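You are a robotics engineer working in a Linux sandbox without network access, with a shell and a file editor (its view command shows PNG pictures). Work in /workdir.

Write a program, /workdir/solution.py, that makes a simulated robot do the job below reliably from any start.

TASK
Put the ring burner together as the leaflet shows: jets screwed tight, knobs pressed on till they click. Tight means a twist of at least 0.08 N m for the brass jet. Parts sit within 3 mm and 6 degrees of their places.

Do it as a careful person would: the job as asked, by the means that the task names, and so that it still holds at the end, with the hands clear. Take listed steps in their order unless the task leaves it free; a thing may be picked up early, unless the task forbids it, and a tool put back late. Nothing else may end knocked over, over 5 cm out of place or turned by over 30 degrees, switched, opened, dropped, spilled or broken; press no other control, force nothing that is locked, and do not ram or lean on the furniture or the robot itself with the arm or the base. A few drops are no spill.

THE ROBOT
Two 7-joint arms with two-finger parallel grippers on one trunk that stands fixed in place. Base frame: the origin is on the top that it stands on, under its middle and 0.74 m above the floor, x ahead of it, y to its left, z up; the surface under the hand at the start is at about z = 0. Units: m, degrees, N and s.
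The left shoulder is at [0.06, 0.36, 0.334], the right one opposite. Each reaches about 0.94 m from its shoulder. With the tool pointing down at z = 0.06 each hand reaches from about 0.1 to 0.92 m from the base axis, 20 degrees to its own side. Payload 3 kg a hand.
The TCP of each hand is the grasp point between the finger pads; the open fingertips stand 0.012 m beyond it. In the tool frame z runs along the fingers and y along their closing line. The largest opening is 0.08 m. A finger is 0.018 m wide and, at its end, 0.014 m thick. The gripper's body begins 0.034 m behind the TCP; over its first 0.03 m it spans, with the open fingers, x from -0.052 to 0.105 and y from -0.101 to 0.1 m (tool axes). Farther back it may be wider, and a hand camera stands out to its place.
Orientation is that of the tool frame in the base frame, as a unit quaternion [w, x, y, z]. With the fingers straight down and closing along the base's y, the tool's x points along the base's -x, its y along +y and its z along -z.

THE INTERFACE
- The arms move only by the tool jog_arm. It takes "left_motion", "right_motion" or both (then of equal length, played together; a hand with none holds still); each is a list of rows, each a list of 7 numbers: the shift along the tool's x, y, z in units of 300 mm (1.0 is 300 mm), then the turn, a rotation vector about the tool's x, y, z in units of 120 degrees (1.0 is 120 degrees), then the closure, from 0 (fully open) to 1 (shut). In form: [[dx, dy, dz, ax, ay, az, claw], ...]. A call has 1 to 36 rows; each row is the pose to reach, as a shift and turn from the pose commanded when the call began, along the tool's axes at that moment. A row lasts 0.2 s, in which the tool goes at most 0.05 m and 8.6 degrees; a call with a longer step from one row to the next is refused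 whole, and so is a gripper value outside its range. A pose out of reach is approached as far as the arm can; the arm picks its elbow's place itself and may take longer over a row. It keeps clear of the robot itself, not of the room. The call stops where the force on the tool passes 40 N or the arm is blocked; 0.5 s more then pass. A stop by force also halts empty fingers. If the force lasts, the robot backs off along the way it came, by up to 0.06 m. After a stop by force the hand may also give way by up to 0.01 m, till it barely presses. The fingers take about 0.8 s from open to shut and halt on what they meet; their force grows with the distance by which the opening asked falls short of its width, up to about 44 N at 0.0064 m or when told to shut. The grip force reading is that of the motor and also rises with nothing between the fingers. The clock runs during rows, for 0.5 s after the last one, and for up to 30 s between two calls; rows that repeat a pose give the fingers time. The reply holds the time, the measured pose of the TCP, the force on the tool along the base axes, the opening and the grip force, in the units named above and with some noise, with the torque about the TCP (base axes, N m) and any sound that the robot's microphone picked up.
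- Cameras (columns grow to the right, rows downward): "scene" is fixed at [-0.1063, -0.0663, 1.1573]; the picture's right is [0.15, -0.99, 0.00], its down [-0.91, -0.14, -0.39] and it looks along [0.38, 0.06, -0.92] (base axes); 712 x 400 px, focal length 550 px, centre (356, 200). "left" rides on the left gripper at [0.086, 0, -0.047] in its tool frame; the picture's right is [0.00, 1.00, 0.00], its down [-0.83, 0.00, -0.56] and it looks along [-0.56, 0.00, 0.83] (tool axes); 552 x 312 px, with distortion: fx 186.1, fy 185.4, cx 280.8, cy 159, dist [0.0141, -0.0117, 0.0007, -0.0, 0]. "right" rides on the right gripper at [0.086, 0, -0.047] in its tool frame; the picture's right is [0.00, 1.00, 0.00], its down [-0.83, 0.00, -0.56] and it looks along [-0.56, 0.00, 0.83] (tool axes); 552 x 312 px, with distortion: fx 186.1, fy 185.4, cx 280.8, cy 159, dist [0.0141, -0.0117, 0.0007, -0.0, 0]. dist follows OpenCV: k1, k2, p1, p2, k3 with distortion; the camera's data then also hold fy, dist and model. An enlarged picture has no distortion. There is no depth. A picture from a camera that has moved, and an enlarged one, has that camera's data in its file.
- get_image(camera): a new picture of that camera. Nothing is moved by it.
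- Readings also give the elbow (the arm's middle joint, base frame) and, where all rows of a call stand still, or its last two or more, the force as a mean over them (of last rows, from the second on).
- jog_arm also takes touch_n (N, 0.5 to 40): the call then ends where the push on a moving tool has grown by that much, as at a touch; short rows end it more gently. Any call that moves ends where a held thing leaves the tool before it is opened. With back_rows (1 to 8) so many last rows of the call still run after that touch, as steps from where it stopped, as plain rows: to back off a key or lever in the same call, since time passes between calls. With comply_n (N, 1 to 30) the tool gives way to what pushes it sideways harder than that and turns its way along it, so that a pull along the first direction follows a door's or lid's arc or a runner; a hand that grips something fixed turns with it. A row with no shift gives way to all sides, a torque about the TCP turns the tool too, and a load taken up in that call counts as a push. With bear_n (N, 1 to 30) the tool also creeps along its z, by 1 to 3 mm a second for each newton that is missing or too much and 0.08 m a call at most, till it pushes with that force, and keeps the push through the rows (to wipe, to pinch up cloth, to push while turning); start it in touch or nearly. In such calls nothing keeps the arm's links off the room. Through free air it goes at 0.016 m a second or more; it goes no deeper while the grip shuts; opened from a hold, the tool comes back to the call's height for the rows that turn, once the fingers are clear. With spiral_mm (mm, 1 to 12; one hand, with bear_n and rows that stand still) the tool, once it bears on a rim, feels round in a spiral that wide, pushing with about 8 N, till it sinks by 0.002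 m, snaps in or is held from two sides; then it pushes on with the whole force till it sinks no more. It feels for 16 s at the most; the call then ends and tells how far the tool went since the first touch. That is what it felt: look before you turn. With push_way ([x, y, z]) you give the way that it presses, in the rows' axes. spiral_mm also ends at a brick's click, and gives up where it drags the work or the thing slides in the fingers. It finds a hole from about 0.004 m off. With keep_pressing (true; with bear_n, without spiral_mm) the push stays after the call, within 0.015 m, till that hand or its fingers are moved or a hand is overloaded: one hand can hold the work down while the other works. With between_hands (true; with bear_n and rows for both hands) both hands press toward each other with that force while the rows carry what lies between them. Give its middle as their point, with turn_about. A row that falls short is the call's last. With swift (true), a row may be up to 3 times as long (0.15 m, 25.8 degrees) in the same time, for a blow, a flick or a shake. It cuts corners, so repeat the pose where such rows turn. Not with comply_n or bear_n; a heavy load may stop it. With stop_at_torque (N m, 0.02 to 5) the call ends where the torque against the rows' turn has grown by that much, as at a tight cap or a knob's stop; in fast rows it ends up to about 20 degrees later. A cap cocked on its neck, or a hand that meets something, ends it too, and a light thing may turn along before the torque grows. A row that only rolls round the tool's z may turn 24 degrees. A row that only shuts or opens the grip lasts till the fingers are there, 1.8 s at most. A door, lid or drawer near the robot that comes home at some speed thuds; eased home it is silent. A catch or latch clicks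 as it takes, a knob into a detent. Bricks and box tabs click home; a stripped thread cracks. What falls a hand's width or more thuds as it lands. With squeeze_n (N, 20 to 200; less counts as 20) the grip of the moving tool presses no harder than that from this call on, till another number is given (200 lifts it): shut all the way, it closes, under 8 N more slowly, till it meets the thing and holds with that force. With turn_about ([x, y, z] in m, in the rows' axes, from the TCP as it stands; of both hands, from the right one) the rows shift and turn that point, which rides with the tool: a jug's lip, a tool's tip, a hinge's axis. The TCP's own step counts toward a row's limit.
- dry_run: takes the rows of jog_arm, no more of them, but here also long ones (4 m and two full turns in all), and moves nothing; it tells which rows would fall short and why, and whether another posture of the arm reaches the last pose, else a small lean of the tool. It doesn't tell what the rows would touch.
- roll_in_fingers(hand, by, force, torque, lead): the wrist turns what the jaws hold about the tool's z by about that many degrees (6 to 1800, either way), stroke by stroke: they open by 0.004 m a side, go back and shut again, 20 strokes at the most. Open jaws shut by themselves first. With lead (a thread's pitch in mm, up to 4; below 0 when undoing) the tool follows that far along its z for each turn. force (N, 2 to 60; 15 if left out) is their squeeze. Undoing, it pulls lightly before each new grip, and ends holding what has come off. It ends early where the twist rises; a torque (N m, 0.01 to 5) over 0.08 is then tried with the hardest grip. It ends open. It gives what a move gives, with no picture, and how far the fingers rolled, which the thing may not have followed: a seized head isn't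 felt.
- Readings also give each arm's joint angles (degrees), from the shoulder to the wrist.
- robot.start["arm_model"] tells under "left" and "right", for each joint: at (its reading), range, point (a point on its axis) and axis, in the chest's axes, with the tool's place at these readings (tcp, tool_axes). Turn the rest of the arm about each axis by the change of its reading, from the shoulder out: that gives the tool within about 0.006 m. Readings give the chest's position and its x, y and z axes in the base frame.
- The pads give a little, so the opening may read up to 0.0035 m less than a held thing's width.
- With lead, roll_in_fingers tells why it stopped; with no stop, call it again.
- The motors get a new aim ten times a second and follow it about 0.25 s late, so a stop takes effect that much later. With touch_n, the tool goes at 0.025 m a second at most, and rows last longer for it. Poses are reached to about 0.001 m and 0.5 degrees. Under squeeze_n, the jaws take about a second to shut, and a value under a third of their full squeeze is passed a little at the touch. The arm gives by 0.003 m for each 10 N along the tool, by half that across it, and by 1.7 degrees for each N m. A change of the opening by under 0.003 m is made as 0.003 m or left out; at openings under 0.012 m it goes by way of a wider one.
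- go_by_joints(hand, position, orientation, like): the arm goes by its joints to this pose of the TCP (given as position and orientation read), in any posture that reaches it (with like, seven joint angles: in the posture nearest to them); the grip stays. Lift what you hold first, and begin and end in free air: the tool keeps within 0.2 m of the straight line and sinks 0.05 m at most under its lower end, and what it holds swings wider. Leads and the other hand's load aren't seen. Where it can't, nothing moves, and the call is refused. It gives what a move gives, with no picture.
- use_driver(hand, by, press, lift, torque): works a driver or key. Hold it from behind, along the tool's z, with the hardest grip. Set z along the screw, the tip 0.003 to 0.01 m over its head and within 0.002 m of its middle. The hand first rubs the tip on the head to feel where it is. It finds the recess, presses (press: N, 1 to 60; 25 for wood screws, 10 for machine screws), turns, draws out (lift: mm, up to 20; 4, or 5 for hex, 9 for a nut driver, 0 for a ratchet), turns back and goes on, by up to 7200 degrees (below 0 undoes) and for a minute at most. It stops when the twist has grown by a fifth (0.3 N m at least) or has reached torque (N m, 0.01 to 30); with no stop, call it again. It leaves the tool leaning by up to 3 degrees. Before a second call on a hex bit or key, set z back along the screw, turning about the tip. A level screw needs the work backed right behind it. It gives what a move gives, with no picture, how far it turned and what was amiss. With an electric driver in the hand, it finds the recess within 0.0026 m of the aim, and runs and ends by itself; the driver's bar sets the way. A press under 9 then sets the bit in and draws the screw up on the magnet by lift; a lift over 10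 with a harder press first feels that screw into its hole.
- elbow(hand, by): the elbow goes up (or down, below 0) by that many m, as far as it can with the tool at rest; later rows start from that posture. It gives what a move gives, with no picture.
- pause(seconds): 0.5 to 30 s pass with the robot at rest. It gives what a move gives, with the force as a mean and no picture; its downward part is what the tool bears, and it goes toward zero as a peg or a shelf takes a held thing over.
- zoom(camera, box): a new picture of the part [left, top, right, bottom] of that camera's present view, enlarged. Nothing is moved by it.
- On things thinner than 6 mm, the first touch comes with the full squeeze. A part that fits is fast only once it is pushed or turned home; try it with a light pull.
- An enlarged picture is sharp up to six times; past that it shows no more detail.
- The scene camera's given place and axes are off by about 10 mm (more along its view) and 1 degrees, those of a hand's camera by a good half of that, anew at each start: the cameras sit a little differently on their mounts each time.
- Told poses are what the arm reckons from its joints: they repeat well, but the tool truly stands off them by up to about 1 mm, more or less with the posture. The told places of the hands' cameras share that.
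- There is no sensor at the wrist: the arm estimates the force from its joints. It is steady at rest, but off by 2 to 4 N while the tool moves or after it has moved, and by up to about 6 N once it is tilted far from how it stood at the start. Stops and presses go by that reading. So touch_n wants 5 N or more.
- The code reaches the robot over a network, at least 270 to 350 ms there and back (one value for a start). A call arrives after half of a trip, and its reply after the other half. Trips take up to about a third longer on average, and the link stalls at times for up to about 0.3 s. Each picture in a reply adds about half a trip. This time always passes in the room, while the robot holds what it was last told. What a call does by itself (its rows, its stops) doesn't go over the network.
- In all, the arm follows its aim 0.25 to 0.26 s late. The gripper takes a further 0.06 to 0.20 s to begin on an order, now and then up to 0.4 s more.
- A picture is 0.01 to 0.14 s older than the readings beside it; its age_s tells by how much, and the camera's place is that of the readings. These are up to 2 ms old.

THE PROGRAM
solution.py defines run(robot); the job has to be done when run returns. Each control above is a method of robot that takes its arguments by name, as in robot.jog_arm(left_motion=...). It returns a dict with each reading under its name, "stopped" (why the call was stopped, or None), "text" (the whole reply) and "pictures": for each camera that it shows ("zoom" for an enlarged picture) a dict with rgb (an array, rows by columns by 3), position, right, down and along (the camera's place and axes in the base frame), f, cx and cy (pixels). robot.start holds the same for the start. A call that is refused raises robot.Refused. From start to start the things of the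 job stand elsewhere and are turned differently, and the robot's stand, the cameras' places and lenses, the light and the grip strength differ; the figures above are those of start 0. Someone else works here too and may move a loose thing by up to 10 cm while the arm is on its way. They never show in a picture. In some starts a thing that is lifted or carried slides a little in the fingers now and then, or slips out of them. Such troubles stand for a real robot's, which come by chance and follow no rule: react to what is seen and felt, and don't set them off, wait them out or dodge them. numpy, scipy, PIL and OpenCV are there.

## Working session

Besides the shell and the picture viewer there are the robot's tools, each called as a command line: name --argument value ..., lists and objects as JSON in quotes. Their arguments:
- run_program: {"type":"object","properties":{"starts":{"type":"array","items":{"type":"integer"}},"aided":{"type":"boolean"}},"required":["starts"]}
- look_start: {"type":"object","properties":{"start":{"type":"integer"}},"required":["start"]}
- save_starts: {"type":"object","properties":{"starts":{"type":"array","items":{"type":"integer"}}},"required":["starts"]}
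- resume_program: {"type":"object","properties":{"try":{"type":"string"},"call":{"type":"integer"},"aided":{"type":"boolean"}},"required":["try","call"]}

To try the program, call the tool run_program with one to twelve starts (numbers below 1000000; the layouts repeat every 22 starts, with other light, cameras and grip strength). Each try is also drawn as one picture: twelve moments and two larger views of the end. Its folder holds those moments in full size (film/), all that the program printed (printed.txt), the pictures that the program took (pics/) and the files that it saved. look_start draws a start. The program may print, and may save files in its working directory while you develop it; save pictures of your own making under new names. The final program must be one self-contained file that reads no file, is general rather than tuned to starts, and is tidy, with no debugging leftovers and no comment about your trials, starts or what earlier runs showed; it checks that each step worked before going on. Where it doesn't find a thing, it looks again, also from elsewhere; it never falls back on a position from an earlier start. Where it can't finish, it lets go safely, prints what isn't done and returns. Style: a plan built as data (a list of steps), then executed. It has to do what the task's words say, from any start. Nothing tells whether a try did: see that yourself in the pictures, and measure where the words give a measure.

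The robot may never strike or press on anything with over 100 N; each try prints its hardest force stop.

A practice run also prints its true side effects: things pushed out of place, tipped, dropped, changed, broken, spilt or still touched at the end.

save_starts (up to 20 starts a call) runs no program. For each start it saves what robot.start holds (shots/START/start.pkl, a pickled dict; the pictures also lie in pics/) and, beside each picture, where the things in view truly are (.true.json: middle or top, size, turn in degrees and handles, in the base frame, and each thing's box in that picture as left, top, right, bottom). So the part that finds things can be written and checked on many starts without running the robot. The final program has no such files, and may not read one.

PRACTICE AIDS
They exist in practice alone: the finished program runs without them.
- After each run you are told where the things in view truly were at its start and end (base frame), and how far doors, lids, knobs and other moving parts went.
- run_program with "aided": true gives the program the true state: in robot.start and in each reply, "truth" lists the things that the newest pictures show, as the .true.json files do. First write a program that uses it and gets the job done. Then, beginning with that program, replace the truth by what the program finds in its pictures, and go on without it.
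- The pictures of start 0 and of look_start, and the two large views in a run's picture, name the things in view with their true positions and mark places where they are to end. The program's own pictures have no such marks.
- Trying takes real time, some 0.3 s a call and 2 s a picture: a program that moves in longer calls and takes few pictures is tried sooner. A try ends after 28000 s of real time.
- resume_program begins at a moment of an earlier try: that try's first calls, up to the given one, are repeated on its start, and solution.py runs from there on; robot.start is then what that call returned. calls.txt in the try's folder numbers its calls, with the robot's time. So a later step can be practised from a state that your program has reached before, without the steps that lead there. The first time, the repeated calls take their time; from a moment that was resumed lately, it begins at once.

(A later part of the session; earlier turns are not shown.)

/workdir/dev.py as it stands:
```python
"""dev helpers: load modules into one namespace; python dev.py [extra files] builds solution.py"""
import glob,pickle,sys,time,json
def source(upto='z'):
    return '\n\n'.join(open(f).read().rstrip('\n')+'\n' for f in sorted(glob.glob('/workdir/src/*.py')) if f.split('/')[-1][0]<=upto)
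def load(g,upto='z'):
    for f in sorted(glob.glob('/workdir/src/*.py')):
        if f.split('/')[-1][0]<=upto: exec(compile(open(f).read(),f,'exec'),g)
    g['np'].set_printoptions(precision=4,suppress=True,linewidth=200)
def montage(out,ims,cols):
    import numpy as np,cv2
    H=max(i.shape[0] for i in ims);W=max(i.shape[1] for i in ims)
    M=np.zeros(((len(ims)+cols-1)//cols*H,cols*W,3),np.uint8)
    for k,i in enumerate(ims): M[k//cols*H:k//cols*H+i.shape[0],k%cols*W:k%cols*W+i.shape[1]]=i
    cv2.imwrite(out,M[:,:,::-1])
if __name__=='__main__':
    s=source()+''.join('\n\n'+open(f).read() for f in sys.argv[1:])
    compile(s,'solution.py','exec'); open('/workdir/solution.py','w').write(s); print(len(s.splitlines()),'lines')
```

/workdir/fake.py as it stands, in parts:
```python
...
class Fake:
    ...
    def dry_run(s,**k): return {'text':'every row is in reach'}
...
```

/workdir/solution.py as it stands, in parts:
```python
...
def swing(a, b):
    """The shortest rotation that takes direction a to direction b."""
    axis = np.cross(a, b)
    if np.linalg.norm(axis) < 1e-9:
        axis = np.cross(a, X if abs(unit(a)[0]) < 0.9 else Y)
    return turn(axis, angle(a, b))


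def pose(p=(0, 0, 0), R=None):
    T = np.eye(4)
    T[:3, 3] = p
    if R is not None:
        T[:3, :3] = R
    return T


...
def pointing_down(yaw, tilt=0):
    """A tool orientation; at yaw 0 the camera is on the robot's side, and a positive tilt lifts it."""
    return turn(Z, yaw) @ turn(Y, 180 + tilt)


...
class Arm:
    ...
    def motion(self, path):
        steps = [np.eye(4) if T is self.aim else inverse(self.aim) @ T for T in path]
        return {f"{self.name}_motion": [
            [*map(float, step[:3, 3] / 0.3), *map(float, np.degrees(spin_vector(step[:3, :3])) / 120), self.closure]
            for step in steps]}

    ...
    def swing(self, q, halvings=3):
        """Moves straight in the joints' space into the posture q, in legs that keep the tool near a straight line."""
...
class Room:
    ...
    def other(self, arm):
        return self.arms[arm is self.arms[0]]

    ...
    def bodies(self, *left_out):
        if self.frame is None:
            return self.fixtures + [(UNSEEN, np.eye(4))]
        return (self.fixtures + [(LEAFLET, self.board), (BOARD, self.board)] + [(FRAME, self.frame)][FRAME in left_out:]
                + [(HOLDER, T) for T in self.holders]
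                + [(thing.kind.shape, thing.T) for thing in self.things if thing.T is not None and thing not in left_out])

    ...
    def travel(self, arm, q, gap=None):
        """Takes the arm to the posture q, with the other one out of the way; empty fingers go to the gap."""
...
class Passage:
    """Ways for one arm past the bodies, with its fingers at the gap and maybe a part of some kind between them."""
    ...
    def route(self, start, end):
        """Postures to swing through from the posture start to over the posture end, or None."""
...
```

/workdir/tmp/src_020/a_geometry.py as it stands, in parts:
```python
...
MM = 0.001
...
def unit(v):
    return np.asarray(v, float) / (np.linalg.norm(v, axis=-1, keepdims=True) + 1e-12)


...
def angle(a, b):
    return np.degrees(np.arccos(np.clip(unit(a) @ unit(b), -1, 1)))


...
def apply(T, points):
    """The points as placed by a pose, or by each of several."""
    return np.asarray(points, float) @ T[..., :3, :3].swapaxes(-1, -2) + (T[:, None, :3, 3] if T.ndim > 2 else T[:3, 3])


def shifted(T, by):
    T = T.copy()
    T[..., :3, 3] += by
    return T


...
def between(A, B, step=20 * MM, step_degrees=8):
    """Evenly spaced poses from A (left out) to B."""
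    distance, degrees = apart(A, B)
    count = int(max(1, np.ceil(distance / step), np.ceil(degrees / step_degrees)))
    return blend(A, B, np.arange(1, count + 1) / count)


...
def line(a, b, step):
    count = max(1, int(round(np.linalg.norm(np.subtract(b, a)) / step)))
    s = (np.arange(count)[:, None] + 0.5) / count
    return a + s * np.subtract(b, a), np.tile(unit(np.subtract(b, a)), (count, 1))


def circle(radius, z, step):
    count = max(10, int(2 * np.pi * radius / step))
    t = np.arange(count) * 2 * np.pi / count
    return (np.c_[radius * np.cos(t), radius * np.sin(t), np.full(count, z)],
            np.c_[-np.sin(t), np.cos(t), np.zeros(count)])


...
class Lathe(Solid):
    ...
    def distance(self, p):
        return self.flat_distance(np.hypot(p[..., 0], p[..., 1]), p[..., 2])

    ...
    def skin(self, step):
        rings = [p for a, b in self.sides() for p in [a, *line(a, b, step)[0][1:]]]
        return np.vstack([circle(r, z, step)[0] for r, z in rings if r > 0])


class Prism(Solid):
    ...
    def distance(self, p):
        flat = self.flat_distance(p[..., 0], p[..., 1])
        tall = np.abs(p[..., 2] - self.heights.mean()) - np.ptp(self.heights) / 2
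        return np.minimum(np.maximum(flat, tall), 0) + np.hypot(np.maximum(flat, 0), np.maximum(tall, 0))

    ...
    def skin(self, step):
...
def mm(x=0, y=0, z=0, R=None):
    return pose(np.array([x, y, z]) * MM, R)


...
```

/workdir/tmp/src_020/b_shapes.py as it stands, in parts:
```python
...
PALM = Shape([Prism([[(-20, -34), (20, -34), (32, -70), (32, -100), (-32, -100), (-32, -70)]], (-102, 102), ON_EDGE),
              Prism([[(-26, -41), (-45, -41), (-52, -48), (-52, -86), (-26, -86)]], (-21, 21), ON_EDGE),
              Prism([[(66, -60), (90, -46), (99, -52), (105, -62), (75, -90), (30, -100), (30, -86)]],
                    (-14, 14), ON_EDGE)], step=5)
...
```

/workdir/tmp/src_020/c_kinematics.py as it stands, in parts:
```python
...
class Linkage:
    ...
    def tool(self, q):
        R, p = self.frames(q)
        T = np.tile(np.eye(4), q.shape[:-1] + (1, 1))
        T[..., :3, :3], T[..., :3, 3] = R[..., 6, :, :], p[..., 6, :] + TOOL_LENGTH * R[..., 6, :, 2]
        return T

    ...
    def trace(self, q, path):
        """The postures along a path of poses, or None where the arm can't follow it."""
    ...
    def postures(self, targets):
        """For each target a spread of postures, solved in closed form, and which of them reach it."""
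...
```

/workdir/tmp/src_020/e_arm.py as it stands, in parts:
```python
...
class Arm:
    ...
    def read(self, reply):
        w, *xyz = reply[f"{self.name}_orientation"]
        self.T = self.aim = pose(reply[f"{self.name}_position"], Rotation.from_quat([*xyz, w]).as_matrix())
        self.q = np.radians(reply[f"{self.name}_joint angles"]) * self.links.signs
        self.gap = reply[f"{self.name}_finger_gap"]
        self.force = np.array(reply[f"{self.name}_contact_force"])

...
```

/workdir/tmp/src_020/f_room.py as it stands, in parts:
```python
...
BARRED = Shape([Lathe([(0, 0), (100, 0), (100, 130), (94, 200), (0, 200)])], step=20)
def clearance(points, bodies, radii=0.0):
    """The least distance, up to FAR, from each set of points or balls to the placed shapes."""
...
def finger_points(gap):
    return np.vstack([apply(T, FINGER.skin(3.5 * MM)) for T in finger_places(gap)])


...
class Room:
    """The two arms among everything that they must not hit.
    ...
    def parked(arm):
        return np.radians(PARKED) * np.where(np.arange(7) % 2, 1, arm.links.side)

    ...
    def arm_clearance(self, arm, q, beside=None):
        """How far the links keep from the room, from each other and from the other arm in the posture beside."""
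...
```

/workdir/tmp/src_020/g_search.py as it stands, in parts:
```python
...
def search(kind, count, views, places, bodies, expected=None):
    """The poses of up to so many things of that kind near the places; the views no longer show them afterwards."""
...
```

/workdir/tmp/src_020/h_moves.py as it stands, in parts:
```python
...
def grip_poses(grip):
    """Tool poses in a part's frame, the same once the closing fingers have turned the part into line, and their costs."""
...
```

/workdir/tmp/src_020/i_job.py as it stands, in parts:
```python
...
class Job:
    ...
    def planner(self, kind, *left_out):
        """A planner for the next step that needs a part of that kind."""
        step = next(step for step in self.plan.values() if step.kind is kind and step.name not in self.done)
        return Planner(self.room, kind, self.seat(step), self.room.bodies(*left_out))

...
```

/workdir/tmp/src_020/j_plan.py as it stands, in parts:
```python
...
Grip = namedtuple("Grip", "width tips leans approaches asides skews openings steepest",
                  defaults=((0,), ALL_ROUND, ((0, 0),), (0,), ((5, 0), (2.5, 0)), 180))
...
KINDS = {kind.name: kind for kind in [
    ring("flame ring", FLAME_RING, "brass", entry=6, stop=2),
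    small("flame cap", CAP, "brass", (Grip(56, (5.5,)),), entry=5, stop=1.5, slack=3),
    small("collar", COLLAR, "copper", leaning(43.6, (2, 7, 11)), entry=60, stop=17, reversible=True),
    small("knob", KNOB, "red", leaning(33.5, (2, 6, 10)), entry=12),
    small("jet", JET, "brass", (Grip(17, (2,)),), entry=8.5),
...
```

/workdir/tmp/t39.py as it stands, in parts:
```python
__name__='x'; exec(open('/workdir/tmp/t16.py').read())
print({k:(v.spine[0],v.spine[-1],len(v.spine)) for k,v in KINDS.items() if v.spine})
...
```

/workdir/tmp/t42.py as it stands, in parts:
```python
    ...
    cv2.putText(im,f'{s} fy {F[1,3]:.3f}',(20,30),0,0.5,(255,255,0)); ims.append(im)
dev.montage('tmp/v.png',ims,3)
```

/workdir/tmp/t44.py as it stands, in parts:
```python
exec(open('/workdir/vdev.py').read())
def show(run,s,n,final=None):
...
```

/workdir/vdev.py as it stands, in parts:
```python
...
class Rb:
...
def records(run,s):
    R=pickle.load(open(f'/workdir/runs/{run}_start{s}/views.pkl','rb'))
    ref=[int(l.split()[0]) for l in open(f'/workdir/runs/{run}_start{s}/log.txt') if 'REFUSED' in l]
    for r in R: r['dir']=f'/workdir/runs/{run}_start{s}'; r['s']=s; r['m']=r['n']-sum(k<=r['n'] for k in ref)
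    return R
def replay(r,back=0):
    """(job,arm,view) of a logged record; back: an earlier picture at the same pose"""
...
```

```bash
cd /workdir && export OMP_NUM_THREADS=1 OPENBLAS_NUM_THREADS=1; cat > tmp/t45.py <<'EOF'
__name__='x'; exec(open('/workdir/tmp/t16.py').read())
kind=KINDS['knob']
r=[x for x in records('020',58) if x['n']==844 and x['tag']=='spot'][0]; job,arm,v=replay(r); room=job.room
for a in room.arms: a.q=Room.parked(a); a.T=a.aim=a.links.tool(a.q)
th=[t for t in room.things if t.kind is kind and np.allclose(t.T,r['pose'])][0]
th.T=pickle.load(open('data/found14.pkl','rb'))['knob']; th.T=min(th.T,key=lambda T:abs(T[1,3]+0.286)); print(th.T[:3,3],angle(th.T[:3,2],Z))
if sys.argv[1]=='first': room.things=[t for t in room.things if t.kind is not kind or t is th]
P=job.planner(kind,th); real=[b for b in P.bodies if b[0] is not BARRED]; bar=[b for b in P.bodies if b[0] is BARRED]
g=Grip(33.5,(7,10,13,16),range(-50,51,5),approaches=range(0,360,10),asides=((-6,0),(-3,0),(0,0),(3,0),(6,0)))
poses,lined,costs=grip_poses(g); C=th.T@poses; ok=(C[:,2,2]<-0.3)&(np.abs(C[:,2,1])<0.45); C=C[ok]; H=np.linalg.inv(C)@th.T
x,_,z=np.moveaxis(apply(H,np.outer(kind.spine,Z)*MM),-1,0)/MM; depth=np.minimum(9-abs(x),12-z).max(1); C=C[depth>3.5]; depth=depth[depth>3.5]
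for sweep in 0,10,-10,20.5,-20.5:
    F=C@mm(y=sweep); gap=(33.5+2*(2.5+abs(sweep)))*MM; pal=PALM.skin(10*MM); res=[]
    b=np.concatenate([clearance(apply(f,pal),bar) for f in np.array_split(F,30)]); keep=b>0; F=F[keep]; b=b[keep]; d=depth[keep]
    p=np.concatenate([clearance(apply(f,pal),real) for f in np.array_split(F,30)]); p=np.minimum(p,apply(F,pal)[...,2].min(1)); keep=p>0.002; F,b,p,d=F[keep],b[keep],p[keep],d[keep]
    if not len(F): print(sweep,'none'); continue
    fp=apply(F,finger_points(gap)); f=np.minimum(clearance(fp,real+[(kind.shape,th.T)]),fp[...,2].min(1)); keep=f>0.0007; F,b,p,d,f=F[keep],b[keep],p[keep],d[keep],f[keep]
    for a in room.arms:
        if not len(F): continue
        q,st=room.postures(a,F); sc=np.where(np.isfinite(st),np.minimum(b-0.003,p),-1)
        for i in np.argsort(-sc)[:3]:
            if sc[i]>-1: print(sweep,a.name[0],f'bar {b[i]*1000:.1f} palm {p[i]*1000:.1f} fing {f[i]*1000:.1f} depth {d[i]:.1f} strain {st[i]:.1f}',(F[i,:3,3]*1000).round(),'z',F[i,:3,2].round(2),'x',F[i,:3,0].round(2),np.degrees(q[i]).round())
EOF
(python tmp/t45.py first > tmp/o1 2>&1 &  python tmp/t45.py second > tmp/o2 2>&1; wait); cat tmp/o1 tmp/o2
```

```text
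[ 0.1751 -0.2856  0.0053] 18.702947573960113
0 l bar 2.4 palm 2.4 fing 2.6 depth 5.4 strain 1.2 [ 173. -282.   28.] z [-0.22 -0.28 -0.94] x [ 0.87  0.38 -0.32] [-54.  46. -25. 111.   0.  15.  85.]
0 l bar 2.0 palm 5.4 fing 2.6 depth 5.3 strain 1.2 [ 175. -284.   28.] z [-0.36 -0.1  -0.93] x [ 0.92  0.1  -0.37] [-50.  50. -29. 101.   0.  35. 103.]
0 l bar 0.8 palm 2.0 fing 2.6 depth 4.9 strain 2.0 [ 171. -285.   30.] z [-0.44  0.01 -0.9 ] x [ 0.9  -0.03 -0.44] [-49.  54. -31.  94.   0.  47. 112.]
0 r bar 2.4 palm 2.4 fing 2.6 depth 5.4 strain 5.1 [ 173. -282.   28.] z [-0.22 -0.28 -0.94] x [ 0.87  0.38 -0.32] [ 31.  28.  18. 156. 152. -20.  52.]
0 r bar 2.0 palm 5.4 fing 2.6 depth 5.3 strain 5.9 [ 175. -284.   28.] z [-0.36 -0.1  -0.93] x [ 0.92  0.1  -0.37] [-11.  35.  46. 159. 135. -25.  74.]
0 r bar 0.8 palm 2.0 fing 2.6 depth 4.9 strain 7.2 [ 171. -285.   30.] z [-0.44  0.01 -0.9 ] x [ 0.9  -0.03 -0.44] [-26.  41.  52. 158. 134. -28.  74.]
10 l bar 3.2 palm 2.2 fing 2.6 depth 5.3 strain 1.2 [ 177. -293.   29.] z [-0.33 -0.21 -0.92] x [ 0.9   0.23 -0.38] [-48.  50. -30. 104.   0.  26.  96.]
10 l bar 2.4 palm 4.0 fing 2.6 depth 5.4 strain 1.3 [ 178. -291.   30.] z [-0.22 -0.28 -0.94] x [ 0.87  0.38 -0.32] [-54.  47. -24. 109.   0.  16.  85.]
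10 l bar 2.0 palm 2.5 fing 2.6 depth 5.1 strain 1.4 [ 176. -291.   32.] z [-0.17 -0.36 -0.92] x [ 0.8   0.5  -0.34] [-56.  46. -23. 112.   0.   7.  76.]
10 r bar 3.2 palm 2.2 fing 2.6 depth 5.3 strain 6.4 [ 177. -293.   29.] z [-0.33 -0.21 -0.92] x [ 0.9   0.23 -0.38] [ -2.  34.  42. 158. 134. -27.  70.]
10 r bar 2.4 palm 4.0 fing 2.6 depth 5.4 strain 5.4 [ 178. -291.   30.] z [-0.22 -0.28 -0.94] x [ 0.87  0.38 -0.32] [ 31.  27.  16. 157. 152. -20.  49.]
10 r bar 2.0 palm 2.5 fing 2.6 depth 5.1 strain 5.3 [ 176. -291.   32.] z [-0.17 -0.36 -0.92] x [ 0.8   0.5  -0.34] [ 42.  28.  11. 156. 152. -22.  47.]
-10 l bar 6.4 palm 3.9 fing 2.6 depth 5.3 strain 0.8 [ 173. -274.   28.] z [-0.36 -0.1  -0.93] x [ 0.92  0.1  -0.37] [-49.  49. -29. 104.   0.  33. 104.]
-10 l bar 5.2 palm 8.5 fing 2.6 depth 5.3 strain 1.7 [ 175. -276.   28.] z [-0.36  0.01 -0.93] x [ 0.93 -0.03 -0.36] [-52.  50. -26.  98.   0.  43. 111.]
-10 l bar 6.0 palm 2.0 fing 2.6 depth 4.9 strain 1.7 [ 172. -275.   30.] z [-0.44  0.01 -0.9 ] x [ 0.9  -0.03 -0.44] [-48.  52. -31.  96.   0.  46. 112.]
-10 r bar 6.4 palm 3.9 fing 2.6 depth 5.3 strain 5.7 [ 173. -274.   28.] z [-0.36 -0.1  -0.93] x [ 0.92  0.1  -0.37] [-10.  36.  47. 158. 134. -25.  76.]
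-10 r bar 5.2 palm 8.5 fing 2.6 depth 5.3 strain 5.9 [ 175. -276.   28.] z [-0.36  0.01 -0.93] x [ 0.93 -0.03 -0.36] [-19.  35.  50. 160. 135. -22.  77.]
-10 r bar 6.0 palm 2.0 fing 2.6 depth 4.9 strain 7.0 [ 172. -275.   30.] z [-0.44  0.01 -0.9 ] x [ 0.9  -0.03 -0.44] [-25.  42.  53. 157. 134. -28.  76.]
20.5 l bar 5.6 palm 2.5 fing 2.6 depth 5.4 strain 1.1 [ 185. -297.   32.] z [-0.17 -0.36 -0.92] x [ 0.8   0.5  -0.34] [-55.  47. -23. 110.   0.   8.  76.]
20.5 l bar 2.4 palm 5.7 fing 2.6 depth 5.4 strain 1.4 [ 183. -300.   31.] z [-0.22 -0.28 -0.94] x [ 0.87  0.38 -0.32] [-54.  47. -24. 106.   0.  17.  85.]
20.5 l bar 2.0 palm 5.2 fing 2.6 depth 5.3 strain 1.3 [ 180. -303.   30.] z [-0.33 -0.21 -0.92] x [ 0.9   0.23 -0.38] [-49.  51. -30. 102.   0.  27.  96.]
20.5 r bar 5.6 palm 2.5 fing 2.6 depth 5.4 strain 5.2 [ 185. -297.   32.] z [-0.17 -0.36 -0.92] x [ 0.8   0.5  -0.34] [ 42.  28.   9. 156. 152. -22.  44.]
20.5 r bar 2.4 palm 5.7 fing 2.6 depth 5.4 strain 5.5 [ 183. -300.   31.] z [-0.22 -0.28 -0.94] x [ 0.87  0.38 -0.32] [ 30.  27.  14. 157. 152. -20.  47.]
20.5 r bar 2.0 palm 5.2 fing 2.6 depth 5.3 strain 6.4 [ 180. -303.   30.] z [-0.33 -0.21 -0.92] x [ 0.9   0.23 -0.38] [ -3.  33.  40. 158. 134. -27.  68.]
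-20.5 l bar 7.2 palm 7.4 fing 2.6 depth 5.4 strain 1.1 [ 171. -264.   27.] z [-0.28 -0.09 -0.96] x [ 0.95  0.11 -0.28] [-54.  45. -24. 107.   0.  30. 101.]
-20.5 l bar 6.4 palm 3.4 fing 2.6 depth 5.4 strain 0.7 [ 168. -264.   26.] z [-0.25 -0.19 -0.95] x [ 0.92  0.25 -0.3 ] [-53.  45. -25. 112.   0.  21.  93.]
-20.5 l bar 5.6 palm 8.5 fing 2.6 depth 5.3 strain 1.5 [ 175. -265.   28.] z [-0.36  0.01 -0.93] x [ 0.93 -0.03 -0.36] [-51.  49. -27. 100.   0.  42. 111.]
-20.5 r bar 7.2 palm 7.4 fing 2.6 depth 5.4 strain 5.1 [ 171. -264.   27.] z [-0.28 -0.09 -0.96] x [ 0.95  0.11 -0.28] [  1.  29.  44. 160. 136. -19.  80.]
-20.5 r bar 6.4 palm 3.4 fing 2.6 depth 5.4 strain 4.8 [ 168. -264.   26.] z [-0.25 -0.19 -0.95] x [ 0.92  0.25 -0.3 ] [ 10.  30.  40. 159. 135. -21.  79.]
-20.5 r bar 5.6 palm 8.5 fing 2.6 depth 5.3 strain 5.9 [ 175. -265.   28.] z [-0.36  0.01 -0.93] x [ 0.93 -0.03 -0.36] [-18.  36.  52. 159. 135. -22.  80.]
[ 0.1751 -0.2856  0.0053] 18.702947573960113
0 l bar 2.4 palm 2.4 fing 2.6 depth 5.4 strain 1.2 [ 173. -282.   28.] z [-0.22 -0.28 -0.94] x [ 0.87  0.38 -0.32] [-54.  46. -25. 111.   0.  15.  85.]
0 r bar 2.4 palm 2.4 fing 2.6 depth 5.4 strain 5.1 [ 173. -282.   28.] z [-0.22 -0.28 -0.94] x [ 0.87  0.38 -0.32] [ 31.  28.  18. 156. 152. -20.  52.]
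10 l bar 2.4 palm 3.8 fing 2.6 depth 5.4 strain 1.3 [ 178. -291.   30.] z [-0.22 -0.28 -0.94] x [ 0.87  0.38 -0.32] [-54.  47. -24. 109.   0.  16.  85.]
10 l bar 2.0 palm 2.5 fing 2.6 depth 5.1 strain 1.4 [ 176. -291.   32.] z [-0.17 -0.36 -0.92] x [ 0.8   0.5  -0.34] [-56.  46. -23. 112.   0.   7.  76.]
10 r bar 2.4 palm 3.8 fing 2.6 depth 5.4 strain 5.4 [ 178. -291.   30.] z [-0.22 -0.28 -0.94] x [ 0.87  0.38 -0.32] [ 31.  27.  16. 157. 152. -20.  49.]
10 r bar 2.0 palm 2.5 fing 2.6 depth 5.1 strain 5.3 [ 176. -291.   32.] z [-0.17 -0.36 -0.92] x [ 0.8   0.5  -0.34] [ 42.  28.  11. 156. 152. -22.  47.]
-10 l bar 5.2 palm 2.8 fing 2.6 depth 5.3 strain 1.7 [ 175. -276.   28.] z [-0.36  0.01 -0.93] x [ 0.93 -0.03 -0.36] [-52.  50. -26.  98.   0.  43. 111.]
-10 l bar 0.8 palm 2.6 fing 2.6 depth 5.4 strain 2.3 [ 175. -276.   28.] z [-0.28  0.01 -0.96] x [ 0.96 -0.03 -0.28] [-58.  47. -21.  99.   0.  41. 109.]
-10 r bar 5.2 palm 2.8 fing 2.6 depth 5.3 strain 5.9 [ 175. -276.   28.] z [-0.36  0.01 -0.93] x [ 0.93 -0.03 -0.36] [-19.  35.  50. 160. 135. -22.  77.]
-10 r bar 0.8 palm 2.6 fing 2.6 depth 5.4 strain 6.1 [ 175. -276.   28.] z [-0.28  0.01 -0.96] x [ 0.96 -0.03 -0.28] [  27.   23.  -17.  163. -137.  -15.  -30.]
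20.5 l bar 5.6 palm 2.5 fing 2.6 depth 5.4 strain 1.1 [ 185. -297.   32.] z [-0.17 -0.36 -0.92] x [ 0.8   0.5  -0.34] [-55.  47. -23. 110.   0.   8.  76.]
20.5 l bar 2.4 palm 3.8 fing 2.6 depth 5.4 strain 1.4 [ 183. -300.   31.] z [-0.22 -0.28 -0.94] x [ 0.87  0.38 -0.32] [-54.  47. -24. 106.   0.  17.  85.]
20.5 l bar 1.6 palm 4.6 fing 2.6 depth 5.1 strain 1.3 [ 182. -299.   34.] z [-0.17 -0.36 -0.92] x [ 0.8   0.5  -0.34] [-56.  46. -23. 110.   0.   9.  76.]
20.5 r bar 5.6 palm 2.5 fing 2.6 depth 5.4 strain 5.2 [ 185. -297.   32.] z [-0.17 -0.36 -0.92] x [ 0.8   0.5  -0.34] [ 42.  28.   9. 156. 152. -22.  44.]
20.5 r bar 2.4 palm 3.8 fing 2.6 depth 5.4 strain 5.5 [ 183. -300.   31.] z [-0.22 -0.28 -0.94] x [ 0.87  0.38 -0.32] [ 30.  27.  14. 157. 152. -20.  47.]
20.5 r bar 1.6 palm 4.6 fing 2.6 depth 5.1 strain 5.2 [ 182. -299.   34.] z [-0.17 -0.36 -0.92] x [ 0.8   0.5  -0.34] [ 42.  27.   9. 157. 152. -22.  45.]
-20.5 l bar 6.4 palm 3.4 fing 2.6 depth 5.4 strain 0.7 [ 168. -264.   26.] z [-0.25 -0.19 -0.95] x [ 0.92  0.25 -0.3 ] [-53.  45. -25. 112.   0.  21.  93.]
-20.5 l bar 5.6 palm 2.6 fing 2.6 depth 5.3 strain 1.5 [ 175. -265.   28.] z [-0.36  0.01 -0.93] x [ 0.93 -0.03 -0.36] [-51.  49. -27. 100.   0.  42. 111.]
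-20.5 l bar 3.6 palm 2.4 fing 2.6 depth 7.6 strain 0.9 [ 165. -265.   25.] z [-0.25 -0.19 -0.95] x [ 0.92  0.25 -0.3 ] [-53.  45. -25. 111.   0.  21.  93.]
-20.5 r bar 6.4 palm 3.4 fing 2.6 depth 5.4 strain 4.8 [ 168. -264.   26.] z [-0.25 -0.19 -0.95] x [ 0.92  0.25 -0.3 ] [ 10.  30.  40. 159. 135. -21.  79.]
-20.5 r bar 5.6 palm 2.6 fing 2.6 depth 5.3 strain 5.9 [ 175. -265.   28.] z [-0.36  0.01 -0.93] x [ 0.93 -0.03 -0.36] [-18.  36.  52. 159. 135. -22.  80.]
-20.5 r bar 3.6 palm 2.4 fing 2.6 depth 7.6 strain 4.9 [ 165. -265.   25.] z [-0.25 -0.19 -0.95] x [ 0.92  0.25 -0.3 ] [ 12.  30.  39. 160. 135. -21.  79.]
```

```bash
cd /workdir && cat > tmp/x_probe.py <<'EOF'
import pickle,re
def run(robot):
    room=Room(robot); L,R=room.arms; rng=np.random.default_rng(1); out=[]
    for arm,count in ((L,700),(R,500)):
        o=room.other(arm); o.swing(Room.parked(o))
        base=R.links.shoulder*(1,1,0)
        for batch in range(count//50):
            while True:
                b=np.radians(rng.uniform(-20,75) if arm is L else rng.uniform(-40,75)); d=np.array([np.cos(b),np.sin(b),0]); yaw=rng.uniform(0,360); tilt=rng.uniform(-50,50)
                H=pose(base+0.24*d+0.3*Z,pointing_down(yaw,tilt))
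                if H[:3,2]@d>(0.1 if arm is L else -0.25): continue
                q,c=room.postures(arm,H[None])
                if np.isfinite(c[0]) and Passage(room,arm,room.bodies()+room.barred,arm.gap,beside=o.q).route(arm.q,q[0]) is not None: break
            try: room.travel(arm,q[0],0.044)
            except Setback as e: print(e); continue
            for k in range(50):
                bb=b+rng.normal(0,0.2); d=np.array([np.cos(bb),np.sin(bb),0]); Rk=pointing_down(yaw+rng.normal(0,20),tilt+rng.normal(0,10)); z=rng.uniform(0.015,0.13)
                pal=PALM.skin(6*MM)@Rk.T
                rs=np.arange(0.3,0.03,-0.001); near=np.array([np.hypot(*(pal+r*d)[:,:2].T).min() for r in rs]); r0=rs[np.argmax(near<0.135)] if (near<0.135).any() else 0.12
                path=[pose(base+(r0+0.02)*d+z*Z,Rk)]+[pose(base+(r0-0.002*i)*d+z*Z,Rk) for i in range(35)]
                try: txt=robot.dry_run(**arm.motion(path))['text']
                except robot.Refused as e: txt='REF '+str(e)
                out.append(dict(arm=arm.name,q=arm.q,oq=o.q,path=np.array(path),text=txt))
        pickle.dump(out,open('probe.pkl','wb'))
    print(len(out)); print(out[0]['text']); print(out[-1]['text'])
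EOF
python - <<'EOF'
import dev
open('solution.py','w').write(dev.source()+'\n'+open('tmp/x_probe.py').read())
EOF
```

```text
(no output)
```

run_program --starts '[14]' --aided true

```text
start 14: the program ran to its end; ended at 583 s after 1237 calls; force stops 0; side effects: none; picture: runs/021_start14/film.png
truly, at the start (base frame, m): burner frame middle [0.362, -0.235, 0.041], turned -90.0 degrees; mixing tube middle [0.154, 0.078, 0.032], turned 85.0 degrees; copper air collar middle [0.128, -0.14, 0.009], turned -21.0 degrees; mixing tube middle [0.231, 0.059, 0.042], turned 23.0 degrees; copper air collar middle [0.145, 0.171, 0.009], turned -160.0 degrees; mixing tube middle [0.161, -0.026, 0.032], turned 166.0 degrees; copper air collar middle [0.217, 0.212, 0.017], turned 167.0 degrees; burner ring middle [0.433, 0.1, 0.019], turned -90.0 degrees; centre burner cup middle [0.295, -0.045, 0.019], turned -90.0 degrees; brass flame ring middle [0.421, -0.687, 0.017], turned -95.0 degrees; brass flame cap middle [0.441, -0.047, 0.019], turned -168.0 degrees; pan support middle [0.27, -0.5, 0.056], turned 0.0 degrees; pan support middle [0.27, -0.548, 0.056], turned 0.0 degrees; pan support middle [0.27, -0.596, 0.056], turned 0.0 degrees; pan support middle [0.27, -0.644, 0.056], turned 0.0 degrees; brass jet middle [0.351, -0.407, 0.018], turned -96.0 degrees
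truly, at the end (base frame, m): burner frame middle [0.362, -0.235, 0.041], turned -90.0 degrees; mixing tube middle [0.154, 0.078, 0.032], turned 85.0 degrees; copper air collar middle [0.128, -0.14, 0.009], turned -21.0 degrees; mixing tube middle [0.231, 0.059, 0.042], turned 23.0 degrees; copper air collar middle [0.145, 0.171, 0.009], turned -160.0 degrees; mixing tube middle [0.161, -0.026, 0.032], turned 166.0 degrees; copper air collar middle [0.217, 0.212, 0.017], turned 167.0 degrees; burner ring middle [0.433, 0.1, 0.019], turned -90.0 degrees; centre burner cup middle [0.295, -0.045, 0.019], turned -90.0 degrees; brass flame ring middle [0.421, -0.687, 0.017], turned -95.0 degrees; brass flame cap middle [0.441, -0.047, 0.019], turned -168.0 degrees; pan support middle [0.27, -0.5, 0.056], turned 0.0 degrees; pan support middle [0.27, -0.548, 0.056], turned 0.0 degrees; pan support middle [0.27, -0.596, 0.056], turned 0.0 degrees; pan support middle [0.27, -0.644, 0.056], turned 0.0 degrees; brass jet middle [0.457, -0.457, 0.018], turned 179.0 degrees
1200
left hand would fall short: row 26, 27, 28, 29, 30, 31, 32, 33, 34, 35, 36 (row 26: the arm would meet the robot's body; short by 0.004 m and 0.0 degrees; no clear posture reaches the last pose from here; it does with the tool turned by [-25.0, -17.0, 0.0] degrees about the base axes)
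right hand would fall short: row 9, 10, 11, 12, 13, 14, 15, 16, 17, 18, 19, 20, 21, 22, 23, 24, 25, 26, 27, 28, 29, 30, 31, 32, 33, 34, 35, 36 (row 9: the arm would meet the robot's body; short by 0.004 m and 0.0 degrees; no clear posture reaches the last pose from here)
```

```bash
cd /workdir && export OMP_NUM_THREADS=1 OPENBLAS_NUM_THREADS=1; cat > tmp/t46.py <<'EOF'
exec(open('/workdir/vdev.py').read())
from collections import Counter
D=pickle.load(open('runs/021_start14/probe.pkl','rb')); rb=Rb(); rb.start=pickle.load(open('data/survey14.pkl','rb'))['start']; room=Room(rb)
base=room.arms[1].links.shoulder*(1,1,0); rows=[]; C=Counter(); pal=PALM.skin(3*MM)
for d in D:
    m=re.search(r'\(row (\d+): ([^;]*); short by ([\d.]+) m and ([\d.]+)',d['text'])
    C[d['arm'],m[2] if m else d['text'][:30], bool(m and int(m[1])>2)]+=1
    if not m or int(m[1])<=2 or 'body' not in m[2]: continue
    k=int(m[1])-1; T=d['path'][k]; dirn=unit((T[:3,3]-base)*(1,1,0)); T=shifted(T,dirn*float(m[3])); arm=room.arms[d['arm']=='right']
    q=arm.links.trace(d['q'],between(arm.links.tool(d['q']),T,15*MM))
    if q is None: continue
    rows.append(dict(arm=d['arm'],T=T,q=q[-1],oq=d['oq'],short=float(m[3]),deg=float(m[4])))
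print(C); pickle.dump(rows,open('tmp/probe_rows.pkl','wb'))
im=np.full((700,1500,3),255,np.uint8)
for r in rows:
    arm=room.arms[r['arm']=='right']; P=apply(r['T'],pal)-base; c=BARRED.distance(P); i=c.argmin(); rad=np.hypot(*P[i,:2]); ac=room.arm_clearance(arm,r['q'][None],r['oq'])[0]
    r.update(c=c[i],at=pal[i],z=P[i,2],b=np.degrees(np.arctan2(P[i,1],P[i,0])),ac=ac)
    col=(0,0,255) if pal[i,0]>0.05 else (0,160,0) if pal[i,0]<-0.035 else (255,0,0)
    for k,x in enumerate((P[i,2]*2000+20,(r['b']+60)*3,ac*5000+200)):
        cv2.circle(im,(int(np.clip(x,0,499))+500*k,int(350-c[i]*8000)),3,col,-1 if r['arm']=='left' else 1)
for y in range(-40,41,10): cv2.line(im,(0,350-8*y),(1500,350-8*y),(200,200,200) if y else (0,0,0)); cv2.putText(im,str(y),(2,348-8*y),0,0.4,(0,0,0))
for k in (500,1000): cv2.line(im,(k,0),(k,700),(0,0,0))
cv2.imwrite('tmp/v.png',im); print(len(rows),Counter(r['short'] for r in rows))
EOF
python tmp/t46.py
```

```text
Counter({('left', "the arm would meet the robot's body", True): 531, ('right', "the arm would meet the robot's body", True): 220, ('right', "the arm would meet the robot's body", False): 87, ('left', 'the arm would meet the other arm', True): 85, ('right', 'joint 2, 4 at its end (1 is at the shoulder)', True): 56, ('right', 'joint 4, 7 at its end (1 is at the shoulder)', True): 50, ('right', 'joint 4 at its end (1 is at the shoulder)', True): 40, ('left', 'every row is in reach', False): 35, ('right', 'joint 4, 7 at its end (1 is at the shoulder)', False): 25, ('left', 'joint 2, 7 at its end (1 is at the shoulder)', False): 22, ('left', 'the arm is stretched', False): 18, ('right', 'joint 4 at its end (1 is at the shoulder)', False): 15, ('left', 'joint 5 at its end (1 is at the shoulder)', False): 4, ('right', 'every row is in reach',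 False): 3, ('left', "the arm would meet the robot's body", False): 2, ('left', 'joint 6, 7 at its end (1 is at the shoulder)', True): 1, ('left', 'the arm would meet the other arm', False): 1, ('left', 'joint 5, 7 at its end (1 is at the shoulder)', False): 1, ('right', 'joint 1, 4 at its end (1 is at the shoulder)', True): 1, ('right', 'joint 1, 4, 7 at its end (1 is at the shoulder)', False): 1, ('right', 'joint 2, 4 at its end (1 is at the shoulder)', False): 1, ('right', 'joint 2, 4, 7 at its end (1 is at the shoulder)', False): 1})
581 Counter({0.004: 285, 0.005: 152, 0.003: 144})
```

View /workdir/tmp/v.png

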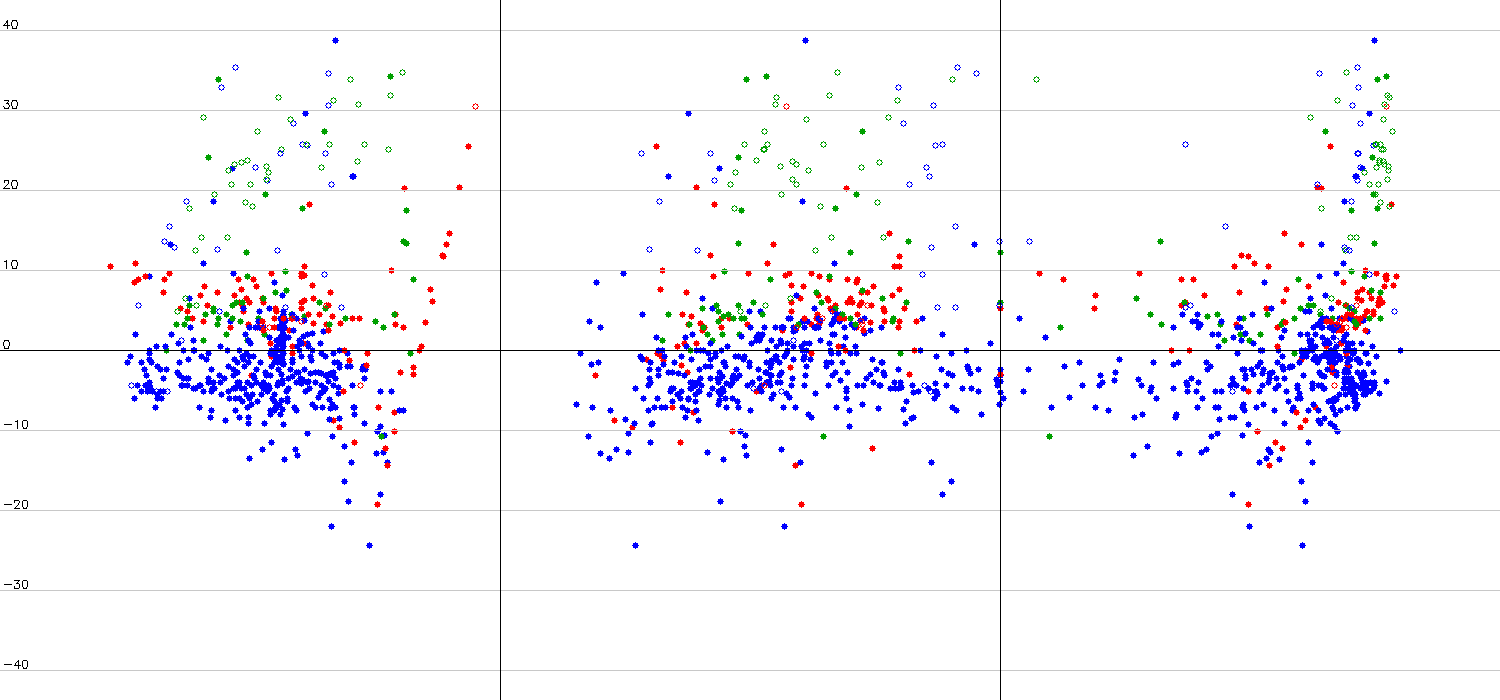

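```bash
cd /workdir && ls && wc -l src/*
```

```text
data
dev.py
ed.py
exp1.py
exp16.py
exp2.py
exp3.py
exp4.py
exp5.py
exp6.py
fake.py
hook.py
kin.py
lg
mk.py
mon.sh
pics
plan.sh
runs
sec
shots
solution.py
src
start0
tmp
vdev.py
vw
xl.py
   296 src/a_geometry.py
    56 src/b_shapes.py
   122 src/c_kinematics.py
   282 src/d_vision.py
   139 src/e_arm.py
   261 src/f_room.py
   157 src/g_search.py
   306 src/h_moves.py
   482 src/i_job.py
   106 src/j_plan.py
  2207 total
## context 5
Knob click is reported as "heard: snap" (20-30 N); "pop" = pulled off (never pull a snapped knob: lifts the frame). After bear_n the commanded pose stays deep (0.35 mm/N): unload first.
follow_frame/make_sure_of_frame handle a shifted frame. Run 018 = first full aided no-cache run, starts 22..32.
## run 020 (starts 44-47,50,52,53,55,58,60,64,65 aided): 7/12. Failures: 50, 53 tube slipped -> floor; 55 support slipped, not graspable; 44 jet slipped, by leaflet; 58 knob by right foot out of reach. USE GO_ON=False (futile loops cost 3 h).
```

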